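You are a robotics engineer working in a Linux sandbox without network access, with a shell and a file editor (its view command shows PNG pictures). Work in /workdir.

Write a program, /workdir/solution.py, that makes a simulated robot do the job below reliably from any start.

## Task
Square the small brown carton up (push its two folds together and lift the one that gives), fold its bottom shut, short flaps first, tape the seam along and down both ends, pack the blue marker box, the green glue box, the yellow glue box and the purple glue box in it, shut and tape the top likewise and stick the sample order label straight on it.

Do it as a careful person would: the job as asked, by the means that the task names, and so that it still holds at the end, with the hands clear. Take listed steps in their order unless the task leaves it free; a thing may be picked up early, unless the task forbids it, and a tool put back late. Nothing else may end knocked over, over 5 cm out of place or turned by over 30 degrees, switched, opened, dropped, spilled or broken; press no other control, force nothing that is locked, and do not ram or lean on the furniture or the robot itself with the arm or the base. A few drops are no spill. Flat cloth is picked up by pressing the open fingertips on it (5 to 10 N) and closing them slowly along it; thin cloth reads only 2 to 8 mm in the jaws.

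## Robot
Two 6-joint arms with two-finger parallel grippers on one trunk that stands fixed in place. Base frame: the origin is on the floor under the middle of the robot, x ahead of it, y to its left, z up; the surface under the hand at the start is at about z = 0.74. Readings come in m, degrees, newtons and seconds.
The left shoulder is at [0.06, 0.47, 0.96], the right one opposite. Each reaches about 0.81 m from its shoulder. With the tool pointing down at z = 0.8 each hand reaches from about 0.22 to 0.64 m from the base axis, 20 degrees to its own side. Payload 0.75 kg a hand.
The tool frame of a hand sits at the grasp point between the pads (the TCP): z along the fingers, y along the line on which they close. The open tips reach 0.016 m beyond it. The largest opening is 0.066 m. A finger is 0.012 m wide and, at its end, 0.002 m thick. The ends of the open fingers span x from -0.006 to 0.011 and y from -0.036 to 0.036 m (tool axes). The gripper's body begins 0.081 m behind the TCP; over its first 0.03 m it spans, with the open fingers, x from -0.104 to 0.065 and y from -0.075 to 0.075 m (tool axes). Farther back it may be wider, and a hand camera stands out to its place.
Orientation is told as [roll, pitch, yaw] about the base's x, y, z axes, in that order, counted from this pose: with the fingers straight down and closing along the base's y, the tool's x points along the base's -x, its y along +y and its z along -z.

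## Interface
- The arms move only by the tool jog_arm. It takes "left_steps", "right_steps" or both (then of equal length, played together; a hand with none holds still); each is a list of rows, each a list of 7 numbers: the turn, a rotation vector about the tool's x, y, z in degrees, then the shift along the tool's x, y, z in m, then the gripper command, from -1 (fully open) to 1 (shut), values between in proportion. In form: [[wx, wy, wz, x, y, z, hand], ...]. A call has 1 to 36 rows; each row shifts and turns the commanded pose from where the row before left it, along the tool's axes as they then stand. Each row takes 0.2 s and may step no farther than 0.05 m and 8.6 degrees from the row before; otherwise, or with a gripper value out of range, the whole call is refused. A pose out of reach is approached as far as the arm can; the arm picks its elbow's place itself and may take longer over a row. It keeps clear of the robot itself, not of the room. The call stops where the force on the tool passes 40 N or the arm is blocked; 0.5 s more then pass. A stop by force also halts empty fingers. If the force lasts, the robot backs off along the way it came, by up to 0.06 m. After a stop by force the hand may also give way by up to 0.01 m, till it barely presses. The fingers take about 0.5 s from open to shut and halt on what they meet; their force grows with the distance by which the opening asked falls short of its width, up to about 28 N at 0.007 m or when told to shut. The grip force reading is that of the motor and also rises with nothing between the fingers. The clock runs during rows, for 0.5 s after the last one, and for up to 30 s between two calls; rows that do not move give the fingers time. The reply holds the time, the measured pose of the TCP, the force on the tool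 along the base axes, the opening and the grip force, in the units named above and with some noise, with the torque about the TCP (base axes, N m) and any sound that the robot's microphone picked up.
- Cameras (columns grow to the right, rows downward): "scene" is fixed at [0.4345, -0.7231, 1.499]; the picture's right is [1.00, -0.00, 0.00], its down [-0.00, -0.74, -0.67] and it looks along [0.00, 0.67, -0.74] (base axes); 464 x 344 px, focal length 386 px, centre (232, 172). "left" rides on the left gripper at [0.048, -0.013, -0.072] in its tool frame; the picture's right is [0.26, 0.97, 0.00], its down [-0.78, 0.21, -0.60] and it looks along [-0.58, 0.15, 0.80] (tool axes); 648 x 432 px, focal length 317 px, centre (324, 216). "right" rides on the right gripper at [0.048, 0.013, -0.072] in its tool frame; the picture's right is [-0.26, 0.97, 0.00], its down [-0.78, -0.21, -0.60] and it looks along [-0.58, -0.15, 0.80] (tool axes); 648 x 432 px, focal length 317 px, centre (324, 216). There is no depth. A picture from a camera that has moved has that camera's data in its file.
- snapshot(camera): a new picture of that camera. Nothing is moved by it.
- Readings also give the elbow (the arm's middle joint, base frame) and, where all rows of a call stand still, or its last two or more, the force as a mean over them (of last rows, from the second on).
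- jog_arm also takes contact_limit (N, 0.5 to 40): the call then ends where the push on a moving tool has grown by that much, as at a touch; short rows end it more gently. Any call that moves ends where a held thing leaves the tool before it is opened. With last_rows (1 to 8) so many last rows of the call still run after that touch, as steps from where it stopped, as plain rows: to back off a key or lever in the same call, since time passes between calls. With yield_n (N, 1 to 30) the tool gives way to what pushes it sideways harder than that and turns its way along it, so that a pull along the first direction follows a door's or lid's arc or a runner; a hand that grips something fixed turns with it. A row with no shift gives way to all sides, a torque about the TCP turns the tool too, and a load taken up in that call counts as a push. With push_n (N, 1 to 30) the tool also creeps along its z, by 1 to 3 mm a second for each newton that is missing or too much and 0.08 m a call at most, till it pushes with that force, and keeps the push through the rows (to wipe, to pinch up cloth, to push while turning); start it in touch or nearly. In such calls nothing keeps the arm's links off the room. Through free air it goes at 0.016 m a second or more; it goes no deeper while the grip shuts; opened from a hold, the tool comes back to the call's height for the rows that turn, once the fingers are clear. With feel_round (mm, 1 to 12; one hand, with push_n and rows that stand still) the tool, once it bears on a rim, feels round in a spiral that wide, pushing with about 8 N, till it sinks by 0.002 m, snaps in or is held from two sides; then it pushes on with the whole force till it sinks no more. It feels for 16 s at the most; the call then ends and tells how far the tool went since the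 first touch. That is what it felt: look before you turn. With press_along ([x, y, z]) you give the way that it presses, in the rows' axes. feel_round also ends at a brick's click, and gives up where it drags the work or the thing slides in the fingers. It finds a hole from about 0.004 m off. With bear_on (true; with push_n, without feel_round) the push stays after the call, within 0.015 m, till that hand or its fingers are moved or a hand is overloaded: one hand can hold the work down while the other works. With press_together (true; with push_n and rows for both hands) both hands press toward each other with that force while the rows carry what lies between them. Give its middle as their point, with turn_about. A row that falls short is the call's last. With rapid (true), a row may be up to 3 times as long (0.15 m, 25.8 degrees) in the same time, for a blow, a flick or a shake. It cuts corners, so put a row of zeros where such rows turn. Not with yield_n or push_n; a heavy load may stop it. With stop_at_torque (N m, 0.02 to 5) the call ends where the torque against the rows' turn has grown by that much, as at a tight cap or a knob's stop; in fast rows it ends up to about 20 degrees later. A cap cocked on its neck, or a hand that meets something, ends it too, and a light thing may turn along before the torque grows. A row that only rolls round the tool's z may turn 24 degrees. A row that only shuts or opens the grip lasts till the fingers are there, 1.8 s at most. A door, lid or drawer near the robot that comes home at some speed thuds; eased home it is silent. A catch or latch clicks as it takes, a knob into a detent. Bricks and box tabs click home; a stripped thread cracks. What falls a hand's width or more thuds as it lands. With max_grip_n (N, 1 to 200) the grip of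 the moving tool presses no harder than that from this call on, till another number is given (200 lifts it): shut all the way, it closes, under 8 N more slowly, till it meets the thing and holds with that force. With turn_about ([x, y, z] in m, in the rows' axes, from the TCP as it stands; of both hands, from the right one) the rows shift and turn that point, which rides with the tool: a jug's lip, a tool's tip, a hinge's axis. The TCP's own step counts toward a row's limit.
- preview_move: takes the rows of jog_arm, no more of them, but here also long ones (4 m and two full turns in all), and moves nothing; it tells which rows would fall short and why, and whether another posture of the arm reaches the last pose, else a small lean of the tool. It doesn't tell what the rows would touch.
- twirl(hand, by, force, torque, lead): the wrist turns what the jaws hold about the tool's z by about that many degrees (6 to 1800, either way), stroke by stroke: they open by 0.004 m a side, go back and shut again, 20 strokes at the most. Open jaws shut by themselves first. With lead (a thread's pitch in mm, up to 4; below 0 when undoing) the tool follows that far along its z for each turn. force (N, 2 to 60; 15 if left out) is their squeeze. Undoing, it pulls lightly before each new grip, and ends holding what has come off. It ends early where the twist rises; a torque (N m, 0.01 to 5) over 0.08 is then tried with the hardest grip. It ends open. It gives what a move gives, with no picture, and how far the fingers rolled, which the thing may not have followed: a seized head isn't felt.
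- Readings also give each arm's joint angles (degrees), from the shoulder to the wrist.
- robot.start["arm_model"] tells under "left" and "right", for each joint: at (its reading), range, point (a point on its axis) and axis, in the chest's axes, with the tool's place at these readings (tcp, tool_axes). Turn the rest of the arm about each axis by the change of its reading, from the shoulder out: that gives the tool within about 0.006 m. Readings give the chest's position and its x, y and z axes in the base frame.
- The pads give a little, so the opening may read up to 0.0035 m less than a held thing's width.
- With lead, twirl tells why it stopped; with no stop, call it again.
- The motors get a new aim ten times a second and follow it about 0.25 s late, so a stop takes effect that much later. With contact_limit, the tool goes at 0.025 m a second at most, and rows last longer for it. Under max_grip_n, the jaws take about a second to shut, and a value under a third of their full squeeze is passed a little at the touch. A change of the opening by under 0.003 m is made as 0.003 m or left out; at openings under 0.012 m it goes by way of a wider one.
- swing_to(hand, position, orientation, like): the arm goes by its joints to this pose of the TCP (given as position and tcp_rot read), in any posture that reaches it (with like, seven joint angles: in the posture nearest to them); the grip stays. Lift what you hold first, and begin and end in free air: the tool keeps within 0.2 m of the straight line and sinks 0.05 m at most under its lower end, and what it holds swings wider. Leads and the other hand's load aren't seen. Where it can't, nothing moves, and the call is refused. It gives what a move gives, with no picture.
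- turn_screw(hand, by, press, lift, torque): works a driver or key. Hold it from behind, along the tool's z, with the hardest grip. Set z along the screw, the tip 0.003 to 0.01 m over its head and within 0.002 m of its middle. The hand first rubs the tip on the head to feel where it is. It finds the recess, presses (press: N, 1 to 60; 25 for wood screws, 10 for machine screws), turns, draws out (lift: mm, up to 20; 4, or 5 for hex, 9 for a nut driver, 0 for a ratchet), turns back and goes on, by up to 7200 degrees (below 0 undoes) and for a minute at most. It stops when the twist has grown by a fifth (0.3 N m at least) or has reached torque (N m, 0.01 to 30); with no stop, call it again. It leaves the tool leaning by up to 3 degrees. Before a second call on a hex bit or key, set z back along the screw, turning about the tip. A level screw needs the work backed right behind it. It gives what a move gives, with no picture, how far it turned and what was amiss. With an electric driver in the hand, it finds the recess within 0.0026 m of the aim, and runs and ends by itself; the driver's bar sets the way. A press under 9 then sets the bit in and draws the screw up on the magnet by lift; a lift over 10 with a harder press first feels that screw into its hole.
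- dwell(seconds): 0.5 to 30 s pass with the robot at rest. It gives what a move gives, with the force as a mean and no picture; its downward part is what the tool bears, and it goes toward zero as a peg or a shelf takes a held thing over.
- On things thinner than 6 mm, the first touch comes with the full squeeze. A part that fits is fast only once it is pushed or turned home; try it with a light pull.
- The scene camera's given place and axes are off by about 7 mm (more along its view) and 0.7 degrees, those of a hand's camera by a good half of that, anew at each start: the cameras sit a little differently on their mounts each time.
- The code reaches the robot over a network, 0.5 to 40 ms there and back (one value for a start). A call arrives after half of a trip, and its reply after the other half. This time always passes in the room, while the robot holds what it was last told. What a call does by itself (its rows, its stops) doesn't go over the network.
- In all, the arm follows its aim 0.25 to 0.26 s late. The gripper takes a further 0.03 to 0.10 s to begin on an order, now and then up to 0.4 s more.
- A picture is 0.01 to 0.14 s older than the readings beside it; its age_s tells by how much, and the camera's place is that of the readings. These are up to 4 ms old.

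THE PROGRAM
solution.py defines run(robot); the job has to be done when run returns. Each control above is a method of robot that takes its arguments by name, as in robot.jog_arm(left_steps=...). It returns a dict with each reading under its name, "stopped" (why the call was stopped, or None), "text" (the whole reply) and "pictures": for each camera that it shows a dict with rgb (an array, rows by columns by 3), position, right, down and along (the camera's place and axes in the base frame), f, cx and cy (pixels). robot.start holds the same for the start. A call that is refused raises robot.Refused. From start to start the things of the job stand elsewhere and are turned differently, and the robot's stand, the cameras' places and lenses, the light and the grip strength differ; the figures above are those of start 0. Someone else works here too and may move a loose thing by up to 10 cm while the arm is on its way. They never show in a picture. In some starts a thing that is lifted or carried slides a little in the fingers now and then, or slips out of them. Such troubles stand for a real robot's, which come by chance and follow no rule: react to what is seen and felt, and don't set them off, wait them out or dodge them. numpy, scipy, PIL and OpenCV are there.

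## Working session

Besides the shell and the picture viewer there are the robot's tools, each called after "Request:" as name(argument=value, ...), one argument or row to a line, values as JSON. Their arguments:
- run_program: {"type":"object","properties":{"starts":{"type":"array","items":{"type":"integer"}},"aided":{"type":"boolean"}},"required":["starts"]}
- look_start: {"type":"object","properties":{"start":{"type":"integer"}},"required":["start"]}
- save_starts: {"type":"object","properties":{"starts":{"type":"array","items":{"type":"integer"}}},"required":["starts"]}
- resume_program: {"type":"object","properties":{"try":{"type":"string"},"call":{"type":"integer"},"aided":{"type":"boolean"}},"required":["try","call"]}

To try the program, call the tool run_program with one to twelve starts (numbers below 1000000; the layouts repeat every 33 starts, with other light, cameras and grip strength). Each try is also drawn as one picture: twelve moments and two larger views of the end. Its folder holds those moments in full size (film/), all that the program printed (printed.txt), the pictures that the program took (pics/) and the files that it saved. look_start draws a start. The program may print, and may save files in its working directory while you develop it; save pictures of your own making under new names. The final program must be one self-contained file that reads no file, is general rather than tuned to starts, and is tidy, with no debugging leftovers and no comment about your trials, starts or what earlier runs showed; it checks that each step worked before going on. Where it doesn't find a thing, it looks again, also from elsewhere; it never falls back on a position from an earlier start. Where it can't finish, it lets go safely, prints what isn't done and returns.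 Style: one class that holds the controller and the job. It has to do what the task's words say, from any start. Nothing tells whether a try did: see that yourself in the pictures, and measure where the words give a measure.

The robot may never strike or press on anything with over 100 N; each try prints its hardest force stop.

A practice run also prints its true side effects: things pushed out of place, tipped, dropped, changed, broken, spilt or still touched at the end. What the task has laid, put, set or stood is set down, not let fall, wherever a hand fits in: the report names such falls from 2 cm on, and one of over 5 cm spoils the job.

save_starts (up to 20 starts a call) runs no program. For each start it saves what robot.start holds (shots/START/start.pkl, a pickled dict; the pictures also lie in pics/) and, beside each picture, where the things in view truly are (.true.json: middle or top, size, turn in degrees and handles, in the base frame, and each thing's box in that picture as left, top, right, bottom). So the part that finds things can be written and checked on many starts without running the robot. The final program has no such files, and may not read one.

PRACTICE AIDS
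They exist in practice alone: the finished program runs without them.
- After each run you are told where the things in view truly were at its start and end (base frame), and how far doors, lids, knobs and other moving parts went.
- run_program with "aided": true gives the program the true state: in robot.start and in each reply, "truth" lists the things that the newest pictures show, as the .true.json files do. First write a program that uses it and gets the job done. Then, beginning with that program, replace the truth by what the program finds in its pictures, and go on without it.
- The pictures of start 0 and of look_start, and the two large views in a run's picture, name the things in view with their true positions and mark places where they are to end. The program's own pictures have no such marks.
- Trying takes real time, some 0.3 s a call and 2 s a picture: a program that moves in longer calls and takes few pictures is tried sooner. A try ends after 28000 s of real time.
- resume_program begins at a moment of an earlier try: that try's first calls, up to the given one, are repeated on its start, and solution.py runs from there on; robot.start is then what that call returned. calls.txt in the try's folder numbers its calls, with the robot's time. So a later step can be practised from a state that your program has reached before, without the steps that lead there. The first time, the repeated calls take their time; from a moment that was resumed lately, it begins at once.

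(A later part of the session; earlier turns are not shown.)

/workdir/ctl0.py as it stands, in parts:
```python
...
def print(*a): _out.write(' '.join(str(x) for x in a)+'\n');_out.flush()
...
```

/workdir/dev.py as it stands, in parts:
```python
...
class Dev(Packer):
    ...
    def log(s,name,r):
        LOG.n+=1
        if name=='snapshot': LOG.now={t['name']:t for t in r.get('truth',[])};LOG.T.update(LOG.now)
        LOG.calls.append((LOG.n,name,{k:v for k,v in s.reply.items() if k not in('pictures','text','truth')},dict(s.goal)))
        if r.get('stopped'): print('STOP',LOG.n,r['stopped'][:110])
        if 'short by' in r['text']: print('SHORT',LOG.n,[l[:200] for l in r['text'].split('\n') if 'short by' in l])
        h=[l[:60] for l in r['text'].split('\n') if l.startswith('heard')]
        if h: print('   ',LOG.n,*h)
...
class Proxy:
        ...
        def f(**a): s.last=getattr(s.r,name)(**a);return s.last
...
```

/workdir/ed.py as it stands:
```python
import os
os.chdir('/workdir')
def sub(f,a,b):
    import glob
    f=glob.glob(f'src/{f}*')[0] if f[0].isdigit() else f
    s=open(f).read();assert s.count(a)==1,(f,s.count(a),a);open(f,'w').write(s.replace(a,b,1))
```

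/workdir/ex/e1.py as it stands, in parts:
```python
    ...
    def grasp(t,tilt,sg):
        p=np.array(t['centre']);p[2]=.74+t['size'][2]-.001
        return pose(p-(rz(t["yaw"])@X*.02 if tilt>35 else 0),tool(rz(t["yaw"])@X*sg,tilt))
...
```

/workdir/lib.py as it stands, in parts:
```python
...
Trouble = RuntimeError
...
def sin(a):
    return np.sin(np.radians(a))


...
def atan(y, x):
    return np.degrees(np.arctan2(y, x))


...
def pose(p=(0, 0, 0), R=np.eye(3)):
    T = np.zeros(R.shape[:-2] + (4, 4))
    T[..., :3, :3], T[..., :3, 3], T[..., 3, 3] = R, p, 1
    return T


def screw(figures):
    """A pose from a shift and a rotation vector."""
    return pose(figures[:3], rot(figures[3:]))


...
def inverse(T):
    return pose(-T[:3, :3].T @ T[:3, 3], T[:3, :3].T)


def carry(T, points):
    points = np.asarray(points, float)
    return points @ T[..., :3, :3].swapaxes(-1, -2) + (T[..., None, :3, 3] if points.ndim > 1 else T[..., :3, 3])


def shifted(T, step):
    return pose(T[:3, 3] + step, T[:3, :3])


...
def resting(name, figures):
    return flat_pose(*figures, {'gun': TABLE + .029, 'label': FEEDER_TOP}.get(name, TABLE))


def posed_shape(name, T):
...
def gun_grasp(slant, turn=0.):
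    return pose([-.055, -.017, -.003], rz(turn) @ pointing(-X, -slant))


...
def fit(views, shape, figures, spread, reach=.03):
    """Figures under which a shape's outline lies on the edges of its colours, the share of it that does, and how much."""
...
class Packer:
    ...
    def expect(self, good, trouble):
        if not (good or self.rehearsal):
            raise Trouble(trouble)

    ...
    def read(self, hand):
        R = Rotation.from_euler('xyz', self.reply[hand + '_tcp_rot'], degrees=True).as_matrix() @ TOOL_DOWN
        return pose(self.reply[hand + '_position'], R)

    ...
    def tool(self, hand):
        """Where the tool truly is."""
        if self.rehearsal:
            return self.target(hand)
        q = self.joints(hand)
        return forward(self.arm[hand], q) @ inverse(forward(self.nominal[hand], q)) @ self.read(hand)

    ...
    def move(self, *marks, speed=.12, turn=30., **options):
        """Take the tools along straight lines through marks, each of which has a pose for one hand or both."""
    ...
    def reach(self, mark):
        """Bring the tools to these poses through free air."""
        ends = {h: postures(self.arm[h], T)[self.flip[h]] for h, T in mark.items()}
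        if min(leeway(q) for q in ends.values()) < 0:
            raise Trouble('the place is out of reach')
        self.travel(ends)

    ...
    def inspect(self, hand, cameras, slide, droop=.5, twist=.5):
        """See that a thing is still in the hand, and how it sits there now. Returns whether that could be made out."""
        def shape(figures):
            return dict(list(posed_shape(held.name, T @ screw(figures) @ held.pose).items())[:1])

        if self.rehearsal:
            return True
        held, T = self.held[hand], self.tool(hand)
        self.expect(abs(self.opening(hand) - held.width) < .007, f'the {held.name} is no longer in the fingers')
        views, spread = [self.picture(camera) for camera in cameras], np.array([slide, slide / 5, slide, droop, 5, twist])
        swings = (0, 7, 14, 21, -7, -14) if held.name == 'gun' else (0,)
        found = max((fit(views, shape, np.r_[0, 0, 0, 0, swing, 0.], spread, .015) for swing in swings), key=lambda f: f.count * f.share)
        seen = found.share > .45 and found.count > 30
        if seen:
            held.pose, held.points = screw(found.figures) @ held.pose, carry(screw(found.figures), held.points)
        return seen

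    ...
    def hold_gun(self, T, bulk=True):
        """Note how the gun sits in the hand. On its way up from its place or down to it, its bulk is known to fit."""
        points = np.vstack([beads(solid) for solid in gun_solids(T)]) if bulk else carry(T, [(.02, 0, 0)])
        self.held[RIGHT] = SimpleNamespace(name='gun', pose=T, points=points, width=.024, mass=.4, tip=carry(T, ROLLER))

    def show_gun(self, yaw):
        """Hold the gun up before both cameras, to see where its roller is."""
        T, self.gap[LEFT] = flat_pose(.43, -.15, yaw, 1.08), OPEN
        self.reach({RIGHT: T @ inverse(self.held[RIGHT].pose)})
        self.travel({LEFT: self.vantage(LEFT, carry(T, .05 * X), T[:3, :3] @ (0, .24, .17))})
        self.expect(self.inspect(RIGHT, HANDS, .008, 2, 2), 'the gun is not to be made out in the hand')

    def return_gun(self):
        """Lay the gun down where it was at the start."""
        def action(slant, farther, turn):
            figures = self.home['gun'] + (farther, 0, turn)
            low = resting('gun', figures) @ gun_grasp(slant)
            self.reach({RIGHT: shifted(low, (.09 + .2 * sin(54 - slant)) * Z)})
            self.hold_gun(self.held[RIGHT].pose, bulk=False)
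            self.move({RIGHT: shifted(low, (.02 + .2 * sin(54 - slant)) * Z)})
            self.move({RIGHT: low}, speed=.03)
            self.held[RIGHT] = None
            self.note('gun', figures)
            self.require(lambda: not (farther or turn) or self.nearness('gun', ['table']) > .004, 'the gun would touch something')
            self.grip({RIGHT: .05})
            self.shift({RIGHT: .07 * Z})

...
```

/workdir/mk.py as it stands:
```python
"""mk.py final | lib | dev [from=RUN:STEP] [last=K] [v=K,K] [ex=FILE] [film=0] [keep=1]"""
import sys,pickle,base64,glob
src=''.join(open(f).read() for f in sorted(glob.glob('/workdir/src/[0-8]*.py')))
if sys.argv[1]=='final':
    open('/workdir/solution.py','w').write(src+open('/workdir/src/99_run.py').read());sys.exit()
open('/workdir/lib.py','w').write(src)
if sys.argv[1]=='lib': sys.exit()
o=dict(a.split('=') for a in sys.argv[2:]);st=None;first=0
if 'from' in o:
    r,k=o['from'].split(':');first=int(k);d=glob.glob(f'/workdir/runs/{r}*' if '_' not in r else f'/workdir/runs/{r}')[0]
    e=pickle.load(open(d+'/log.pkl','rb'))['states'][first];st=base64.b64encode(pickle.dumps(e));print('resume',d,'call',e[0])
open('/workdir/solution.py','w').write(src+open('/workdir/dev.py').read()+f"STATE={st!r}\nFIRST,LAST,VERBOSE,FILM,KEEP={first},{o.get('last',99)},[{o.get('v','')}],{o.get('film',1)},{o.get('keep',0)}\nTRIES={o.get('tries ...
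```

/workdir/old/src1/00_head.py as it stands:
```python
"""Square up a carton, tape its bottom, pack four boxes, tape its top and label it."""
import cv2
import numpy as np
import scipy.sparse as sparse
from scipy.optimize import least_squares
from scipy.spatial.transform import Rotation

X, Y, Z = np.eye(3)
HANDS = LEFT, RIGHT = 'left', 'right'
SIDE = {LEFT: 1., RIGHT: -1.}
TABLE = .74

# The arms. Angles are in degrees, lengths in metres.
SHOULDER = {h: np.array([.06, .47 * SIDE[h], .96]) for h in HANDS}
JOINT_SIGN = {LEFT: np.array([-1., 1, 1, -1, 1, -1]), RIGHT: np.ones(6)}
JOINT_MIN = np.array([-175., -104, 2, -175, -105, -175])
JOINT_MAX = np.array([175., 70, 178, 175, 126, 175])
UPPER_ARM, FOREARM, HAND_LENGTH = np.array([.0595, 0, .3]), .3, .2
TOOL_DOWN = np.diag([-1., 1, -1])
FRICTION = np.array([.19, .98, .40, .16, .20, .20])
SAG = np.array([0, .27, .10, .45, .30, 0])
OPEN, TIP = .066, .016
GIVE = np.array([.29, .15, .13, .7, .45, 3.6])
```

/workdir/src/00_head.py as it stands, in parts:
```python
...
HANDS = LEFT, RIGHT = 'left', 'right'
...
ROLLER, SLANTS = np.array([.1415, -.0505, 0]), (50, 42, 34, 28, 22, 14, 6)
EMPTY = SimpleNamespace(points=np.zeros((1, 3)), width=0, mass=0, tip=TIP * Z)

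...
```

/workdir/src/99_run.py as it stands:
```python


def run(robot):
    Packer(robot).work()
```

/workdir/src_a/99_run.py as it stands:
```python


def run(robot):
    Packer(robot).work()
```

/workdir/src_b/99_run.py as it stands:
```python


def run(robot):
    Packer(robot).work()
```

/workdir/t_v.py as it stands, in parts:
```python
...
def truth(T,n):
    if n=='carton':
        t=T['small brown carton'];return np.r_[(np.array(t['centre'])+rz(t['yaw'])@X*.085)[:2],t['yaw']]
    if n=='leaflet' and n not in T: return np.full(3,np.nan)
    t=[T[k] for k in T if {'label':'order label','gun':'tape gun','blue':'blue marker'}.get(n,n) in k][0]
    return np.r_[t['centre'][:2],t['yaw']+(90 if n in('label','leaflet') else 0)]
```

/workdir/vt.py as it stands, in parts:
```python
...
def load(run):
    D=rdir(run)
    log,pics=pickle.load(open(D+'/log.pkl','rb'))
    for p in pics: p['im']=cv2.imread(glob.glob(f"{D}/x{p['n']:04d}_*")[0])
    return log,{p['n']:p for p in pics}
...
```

View /workdir/v/a.png

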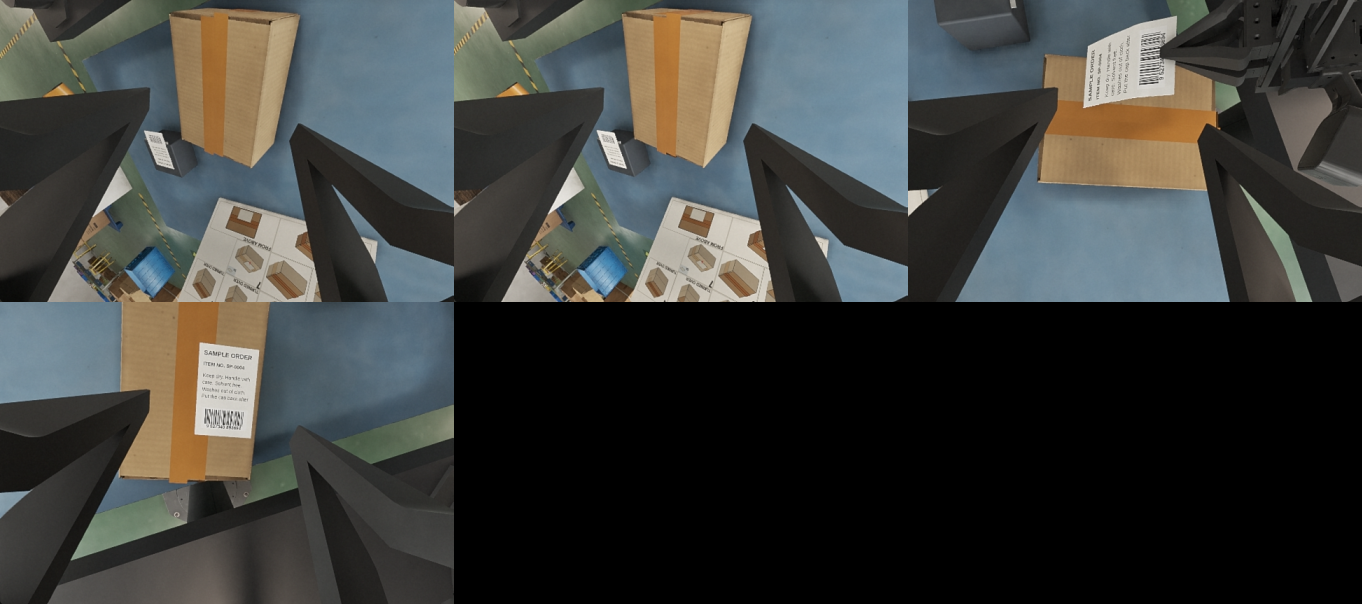

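```bash
cd /workdir && cat > t_gi.py <<'EOF'
import os;os.environ['OMP_NUM_THREADS']='1'
import glob,pickle,re,lib
from lib import *
from multiprocessing import Pool
np.set_printoptions(precision=0,suppress=True,linewidth=200)
def one(d):
    L=pickle.load(open(d+'/log.pkl','rb'));V={x['n']:x for x in L['views']};out=[]
    for m in re.finditer(r'inspect (\d+) \(([-\d,]+)\) ([\d.]+) \d+ true',open(d+'/out.txt').read()):
        n=int(m[1]);vs=[SimpleNamespace(**V[k]) for k in (n-1,n)]
        for v in vs: v.rgb=cv2.imdecode(v.rgb,1)
        T=vs[1].tool[RIGHT];P=inverse(gun_grasp(54))
        shape=lambda f:dict(list(posed_shape('gun',T@screw(f)@P).items())[:1]);spread=np.array([.008,.0016,.008,2,5,2])
        down=-P[:3,2];t=vs[0].truth.get('blue tape gun') or vs[1].truth['blue tape gun'];row=[]
        for seeds in [np.r_[0,0,0,0,s,0.] for s in (0,7,14,21,-7,-14)],[np.r_[k*down,0,s,0.] for k in (0,.012,.024) for s in (0,7,14,21,-7,-14)]:
            F=max((fit(vs,shape,s,spread,.015) for s in seeds),key=lambda f:f.count*f.share)
            W=inverse(T@screw(F.figures)@P);a,b=carry(W,t['centre']),carry(W,t['handles'][0])-(-.094,-.017,0)
            row.append(np.r_[F.figures*[1e3,1e3,1e3,1,1,1],F.share*100,F.count,(a+1.5*(a-b)*[0,1,1])*1e3,F.figures[:3]@down*1e3])
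        out.append((d[5:],n,np.array(row)))
    return out
if __name__=='__main__':
    R=sum(Pool(2).map(one,[d for d in sorted(glob.glob('runs/1[45]*_start*')) if os.path.exists(d+'/log.pkl')],1),[])
    A=np.array([r[2] for r in R]);print(len(A),'\n',np.abs(A).mean(0),'\n',np.percentile(A[:,:,-1],[5,50,90,95],axis=0))
    for r in R:
        if np.abs(r[2][0]-r[2][1])[[0,2,4]].max()>3 or r[2][1,-1]>8: print(r[0],r[1],r[2][0],r[2][1])
EOF
time python3 t_gi.py
```

```text
109 
 [[  2.   0.   2.   1.   4.   0.  78. 178.   3.   4.   4.   2.]
 [  3.   0.   3.   1.   4.   0.  80. 185.   3.   3.   3.   4.]] 
 [[-6. -5.]
 [-2.  0.]
 [ 1.  5.]
 [ 2. 15.]]
141_start341 200 [  3.  -0.  -1.   0.   0.  -0.  84. 185.   1.  -4.  -1.  -3.] [ -4.  -0.   4.   1.   5.   1.  82. 203.   1.  -5. -10.   5.]
141_start343 191 [  3.   0.  -2.   0.   1.  -0.  69. 159.  -2.   3.   0.  -3.] [ -4.  -0.   4.   1.   6.   0.  68. 167.  -2.   1. -11.   5.]
143_start369 202 [  0.   0.  -1.  -0.   0.   1.  81. 161.   3.  -5.   3.  -1.] [ -3.   0.   1.   0.   2.   1.  79. 167.   4.  -5.   1.   3.]
143_start373 506 [  3.   0.  -2.   0.  -1.  -0.  83. 176.   5.  -3.   4.  -4.] [ -3.  -0.   3.   1.   5.   0.  82. 195.   5.  -4.  -6.   4.]
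143_start375 437 [ -0.   0.  -3.  -0.  -1.   1.  79. 180.   5.   3.   3.  -1.] [ -6.   0.   3.   1.   4.   1.  78. 185.   5.   2.  -7.   7.]
147_start419 193 [  2.  -0.  -3.   1.  -2.   0.  82. 175.  -2.  -6.   4.  -3.] [ -3.   0.   1.   1.   2.   0.  80. 182.  -2.  -7.  -2.   3.]
147_start421 456 [  2.   1.  -7.  -0.  -1.   1.  87. 203.  -7.  -3.   3.  -6.] [ -2.   1.  -3.   1.   3.   1.  86. 213.  -7.  -5.  -4.   0.]
152_start501 175 [ -1.   0.  -2.   0.   1.   1.  85. 187.   3.  -5.   2.  -0.] [ -4.   0.   1.   1.   4.   1.  85. 191.   3.  -6.  -3.   4.]
152_start516 208 [  3.  -0.  -1.   1.   3.  -0.  73. 146.   1.  -1.  -1.  -3.] [  0.  -0.   2.   1.   5.   0.  72. 152.   1.  -2.  -3.   1.]
152_start516 478 [  4.  -0.  -4.   0.  -1.   0.  88. 182.   2.  -0.   3.  -6.] [  0.  -0.  -1.   1.   2.   0.  88. 183.   1.  -1.  -3.  -1.]
152_start528 541 [  2.   0.  -3.  -1.  -0.  -0.  83. 203.   1.  -2.   4.  -3.] [ -2.   1.  -0.   0.   3.  -0.  83. 207.   1.  -3.  -1.   1.]
152_start529 196 [ -2.  -0.  -0.   1.   2.   0.  84. 188.  -2.  -5.  -2.   2.] [ -6.  -0.   3.   1.   5.   0.  80. 200.  -2.  -6.  -9.   7.]
152_start529 450 [  1.   0.  -3.   0.   0.   0.  86. 195.  -2.  -5.   2.  -2.] [ -5.  -0.   2.   1.   5.   1.  83. 203.  -2.  -6.  -7.   5.]
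152_start539 323 [  1.   0.   3.  -0.  -4.  -1.  84. 180.   2.  -3.   5.   1.] [ -5.   0.   7.   0.  -0.  -0.  85. 179.   2.  -4.  -2.   8.]
152_start574 517 [  6.  -0.  -2.   1.  -3.  -1.  83. 168.  -4.   3.   3.  -6.] [  0.   0.   2.   1.   1.  -1.  82. 171.  -4.   2.  -4.   1.]
154_start415 189 [  4.  -0.  -3.   1.   1.  -1.  66. 150.  -0.  -7.  -1.  -5.] [  1.  -0.  -1.   1.   4.  -0.  64. 157.  -0.  -7.  -7.  -1.]
154_start600 175 [  3.   0.  -5.  -1.  -1.   1.  87. 176.   3.  -4.   8.  -6.] [ -4.   0.   1.   0.   5.   1.  81. 189.   3.  -6.  -5.   3.]
154_start600 428 [  3.   1.  -6.  -1.  -2.   1.  88. 193.   3.  -3.   9.  -5.] [ -5.   1.   1.   0.   5.   1.  85. 202.   3.  -6.  -5.   4.]
154_start602 212 [  7.  -1.   1.  -0.  -2.   1.  82. 172.   0.  -2.   7.  -5.] [  0.  -1.   7.   1.   4.   1.  79. 182.   0.  -4.  -6.   4.]
154_start608 434 [  1.   0.   3.  -1. -16.   0.  33.  80.   6. -11. -22.   1.] [-21.   1.  10.  -2. -17.   0.  69. 155.   7.  -5.   4.  22.]
154_start608 440 [  2.  -0.   2.  -1. -16.   1.  35.  89.   7. -10. -25.  -0.] [-22.   1.  10.  -3. -16.   0.  70. 146.   7.  -4.   1.  24.]
154_start608 447 [  0.  -0.   4.   0. -16.   0.  37.  72.   6. -12. -25.   2.] [-22.   1.  10.  -3. -16.   1.  73. 148.   7.  -2.   2.  24.]
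154_start608 453 [  1.  -0.   3.   0. -16.   0.  34.  71.   6. -13. -24.   1.] [-22.   1.  10.  -2. -16.   1.  70. 141.   7.  -2.   2.  24.]
154_start608 462 [  4.  -1.   3.   1. -18.  -0.  42.  96.   6.  -6. -16.  -2.] [-20.  -1.  10.   1. -16.   1.  82. 160.   6.  -5.   3.  22.]
154_start608 468 [  3.  -1.   4.   1. -18.  -1.  42.  94.   5.  -3. -13.  -0.] [-17.  -1.  10.   1. -18.   0.  83. 174.   6.  -2.   7.  20.]
real	1m0.507s
user	1m53.612s
sys	0m0.779s
```

```bash
cd /workdir && python3 - <<'EOF'
from ed import *
sub('30',"""        swings = (0, 7, 14, 21, -7, -14) if held.name == 'gun' else (0,)
        found = max((fit(views, shape, np.r_[0, 0, 0, 0, swing, 0.], spread, .015) for swing in swings), key=lambda f: f.count * f.share)
""","""        seats = [np.r_[-out * held.pose[:3, 2], 0, swing, 0] for out, swing in (GUN_SEATS if held.name == 'gun' else [(0, 0)])]
        found = max((fit(views, shape, seat, spread, .015) for seat in seats), key=lambda f: f.count * f.share)
""")
sub('00',"""EMPTY = SimpleNamespace""","""# How far the gun may have slid out of the fingers, and by how much it may have swung in them.
GUN_SEATS = (0, 0), (0, 7), (0, 14), (0, 21), (0, -7), (0, -14), (.02, -15)
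EMPTY = SimpleNamespace""")
sub('60','''        """Hold the gun up before both cameras, to see where its roller is."""''','''        """Hold the gun up before both cameras, to see where its roller is. If it sits badly, lay it down to take it anew."""''')
sub('60',"""        self.expect(self.inspect(RIGHT, HANDS, .008, 2, 2), 'the gun is not to be made out in the hand')
""","""        firm = self.inspect(RIGHT, HANDS, .008, 2, 2) and inverse(self.held[RIGHT].pose)[2, 3] < .009
        if not (firm or self.rehearsal):
            self.return_gun()
            raise Trouble('the gun sits badly in the hand')
""")
sub('60',"""            figures = self.home['gun'] + (farther, 0, turn)
            low = resting('gun', figures) @ gun_grasp(slant)
            self.reach({RIGHT: shifted(low, (.09 + .2 * sin(54 - slant)) * Z)})
            self.hold_gun(self.held[RIGHT].pose, bulk=False)
            self.move({RIGHT: shifted(low, (.02 + .2 * sin(54 - slant)) * Z)})
""","""            figures, grasp = self.home['gun'] + (farther, 0, turn), inverse(self.held[RIGHT].pose)
            low = shifted(resting('gun', figures) @ gun_grasp(slant), max(0, grasp[2, 3] - .003) * Z)
            droop = .2 * sin(max(54, atan(abs(grasp[0, 2]), -grasp[2, 2])) - slant)
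            self.reach({RIGHT: shifted(low, (.09 + droop) * Z)})
            self.hold_gun(self.held[RIGHT].pose, bulk=False)
            self.move({RIGHT: shifted(low, (.02 + droop) * Z)})
""")
EOF
sed -n '/# The things\. /,/^# Where the carton/p' src/00_head.py; python3 mk.py dev from=154_start608:16 last=17 tries=8
```

```text
# The things. The carton's length, width and height are those between its creases.
LENGTH, WIDTH, HEIGHT, BOARD = .24, .17, .101, .0035
LONG_FLAP, SHORT_FLAP = .087, .082
BOXES = {'yellow': (.11, .053, .028), 'purple': (.11, .053, .028), 'green': (.102, .042, .042), 'blue': (.14, .04, .04)}
LABEL, DROOP, FEEDER, FEEDER_TOP = (.114, .076, .0005), 13, (.12, .118, .075), .816
ROLLER, SLANTS = np.array([.1415, -.0505, 0]), (50, 42, 34, 28, 22, 14, 6)
# How far the gun may have slid out of the fingers, and by how much it may have swung in them.
GUN_SEATS = (0, 0), (0, 7), (0, 14), (0, 21), (0, -7), (0, -14), (.02, -15)
EMPTY = SimpleNamespace(points=np.zeros((1, 3)), width=0, mass=0, tip=TIP * Z)

# Where the carton best stands while its bottom is shut, while it is packed and while its top is shut.
resume /workdir/runs/154_start608 call 415
```

Request:
resume_program(
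  try="154_start608",
  call=415,
  aided=true,
)

```text
start 608: the program ran to its end; ended at 1001 s after 107 calls; force stops 0; side effects: none; picture: runs/155_start608/film.png
truly, at the start (base frame, m): small brown carton middle [0.339, -0.06, 0.742], turned -99.0 degrees; blue marker box middle [0.543, 0.085, 0.76], turned 76.0 degrees; small brown carton inside top [0.295, -0.053, 0.828], turned -99.0 degrees; green glue box middle [0.322, 0.299, 0.761], turned -16.0 degrees; yellow glue box middle [0.313, 0.15, 0.754], turned 157.0 degrees; purple glue box middle [0.527, 0.339, 0.754], turned -82.0 degrees; sample order label middle [0.503, -0.378, 0.815], turned -84.0 degrees; small brown carton left wall middle [0.344, -0.025, 0.749], turned to 2.0 degrees (shut 90.0, open 0.0); small brown carton back wall middle [0.313, -0.228, 0.752], turned to 178.0 degrees (shut 90.0, open 0.0); small brown carton front top flap middle [0.432, -0.074, 0.742], turned to 0.0 degrees (shut 90.0, open 0.0); small brown carton left top flap middle [0.433, -0.039, 0.749], turned to 0.0 degrees (shut 90.0, open 0.0); small brown carton back top flap middle [0.406, -0.242, 0.752], turned to 0.0 degrees (shut 90.0, open 0.0); small brown carton front bottom flap middle [0.246, -0.045, 0.742], turned to 0.0 degrees (shut 90.0, open 0.0); small brown carton left bottom flap middle [0.255, -0.011, 0.749], turned to 0.0 degrees (shut 90.0, open 0.0); small brown carton back bottom flap middle [0.22, -0.213, 0.752], turned to 0.0 degrees (shut 90.0, open 0.0); label feeder middle [0.529, -0.376, 0.777], turned -84.0 degrees
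truly, at the end (base frame, m): small brown carton middle [0.364, -0.132, 0.792], turned 159.0 degrees; sample order label middle [0.503, -0.378, 0.815], turned -84.0 degrees; blue tape gun middle [0.42, -0.576, 0.769], turned 18.0 degrees
truly, parts that move: small brown carton left wall turns from 90 (shut) to 0 (open) degrees: 2 at the start, 2 to 132.8 on the way, 87.8 at the end; small brown carton back wall turns from 90 (shut) to 0 (open) degrees: 178 at the start, 47.2 to 178 on the way, 92.2 at the end; small brown carton front top flap turns from 90 (shut) to 0 (open) degrees: 0 at the start, -39 to 90.6 on the way, 90.5 at the end; small brown carton left top flap turns from 90 (shut) to 0 (open) degrees: 0 at the start, -38.2 to 172 on the way, 103.6 at the end; small brown carton back top flap turns from 90 (shut) to 0 (open) degrees: 0 at the start, -42.7 to 90.6 on the way, 90.6 at the end; small brown carton front bottom flap turns from 90 (shut) to 0 (open) degrees: 0 at the start, -0.7 to 90.6 on the way, 90.2 at the end; small brown carton left bottom flap turns from 90 (shut) to 0 (open) degrees: 0 at the start, -0.9 to 168.8 on the way, 89.9 at the end; small brown carton back bottom flap turns from 90 (shut) to 0 (open) degrees: 0 at the start, 0 to 90.6 on the way, 90.2 at the end
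```

```bash
cd /workdir && cut -c1-170 runs/155_start608/out.txt; grep -h "inspect" runs/154_start608/out.txt | head -8 | cut -c1-100; sed -n '/== 2 /,/== 3 /p' runs/154_start603/out.txt | cut -c1-170
```

```text
== 16 tape the top n415 t774
  do action [50, 0] [0]
  tight right 9
  conf 418 gun (0,-3,0) 261 47
  conf 421 gun (1,1,1) 255 47
  do show_gun [20] [0]
  inspect 432 (-19,0,8,-1,-16,0) 0.76 147 true roller(7,-2,3) centre(7,-2,0)
  do action [50, 0, 0] [0]
  see 442 gun  (415,-574,19) moved(4,4,1) err(-6,2,1) 0.88 153
Trying to tape the top: the gun sits badly in the hand
  see 455 gun  (415,-576,19) moved(0,-2,1) err(-6,0,1) 0.90 252
  do action [50, 0] [0]
  conf 459 gun (0,0,0) 259 42
  conf 462 gun (1,1,0) 258 42
  do show_gun [20] [0]
  inspect 473 (0,1,-3,0,4,1) 0.76 193 true roller(7,0,-2) centre(7,-1,1)
  do stroke [20] [0, 0]
  conf 477 carton (-1,0,0) 52 5
    484 heard: rip
[487] follow 5 R(505,-89,1004) e(-5,5,-4) F(12,2,-4) g22| roller(139,8,-41) model(118,3,-38) B(363,-132,792) y159 t90 BT91 FT91 LT104 RB90 RT104 
    488 heard: rip
    491 heard: rip
    492 heard: rip
    497 heard: rip, rip, rip, rip
    501 heard: rip
[502] follow 0 R(107,58,928) e(4,-2,-5) F(-6,3,-1) g22| roller(-133,0,-26) model(-132,-5,-16) B(363,-132,792) y159 t90 BT91 FT91 LT104 RB90 RT104 
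    503 heard: rip
    505 heard: snap
  see 509 carton  (386,-53,-21,91,85,100,86,100) moved(-1,-1,0) err(-5,-3,0) 0.99 209
[511] end B(364,-132,792) y159 t90 BT91 FT90 LT104 LW88 RT104 
== 17 put the gun back n511 t980
  do action [50, 0, 0] [0]
  see 520 gun  (414,-573,18) moved(3,5,1) err(-6,3,0) 0.89 150
[522] end B(364,-132,792) y159 t90 
time 1000.9 calls 522
  inspect 48 (-2,0,2,0,-1,0) 0.99 129 
  inspect 60 (-2,1,1,0,-1,0) 0.99 127 
  inspect 73 (0,0,4,0,4,0) 0.99 121 
  inspect 186 (1,0,-5,1,3,0) 0.74 198 true roller(8,-4,-4) centre(8,-3,-2)
  inspect 290 (-2,0,3,0,-1,0) 0.99 124 
  inspect 293 (0,0,0,0,0,0) 0.99 102 
  inspect 318 (-1,0,4,0,-1,0) 0.97 72 
  inspect 321 (0,0,1,0,2,0) 0.90 69 
== 2 square the carton up n112 t199
  do action [28, 0, -90] [0, 0]
  conf 115 carton (0,0,0) 98 0
  see 141 carton  (388,-16,-100,2,0,0,0,0) moved(-14,-87,-1) err(0,-1,0) 1.00 309 0.32 126 flat 4
Trying to square the carton up: the carton is not square
  see 151 carton  (389,-15,-100,2,0,0,0,0) moved(1,1,0) err(0,0,0) 0.96 338
  do carry_off [0, 10, 0, 0] [0]
  conf 155 yellow (0,-3,0) 77 0
  conf 157 yellow (0,-1,0) 102 0
  inspect 161 (-6,0,0,0,-4,0) 0.63 59 
  do put [1] [0]
  do slide [-0.04, 0] [0, 0]
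  conf 169 carton (0,0,0) 109 9
  see 177 carton  (372,6,-100,2,0,0,0,0) moved(2,-4,0) err(0,0,0) 0.93 312
  do action [28, 0, -90] [0, 0]
  conf 181 carton (1,0,0) 98 0
  see 209 carton  (390,56,-101,83,0,-1,0,0) moved(5,-16,0) err(1,-1,-1) 0.97 345
[211] end B(391,67,742) y-100 t0 LW83 
== 3 stand it on its top n211 t384
```

```bash
cd /workdir && python3 mk.py dev tries=8 && rm -rf src_c && cp -r src src_c
```

```text
(no output)
```

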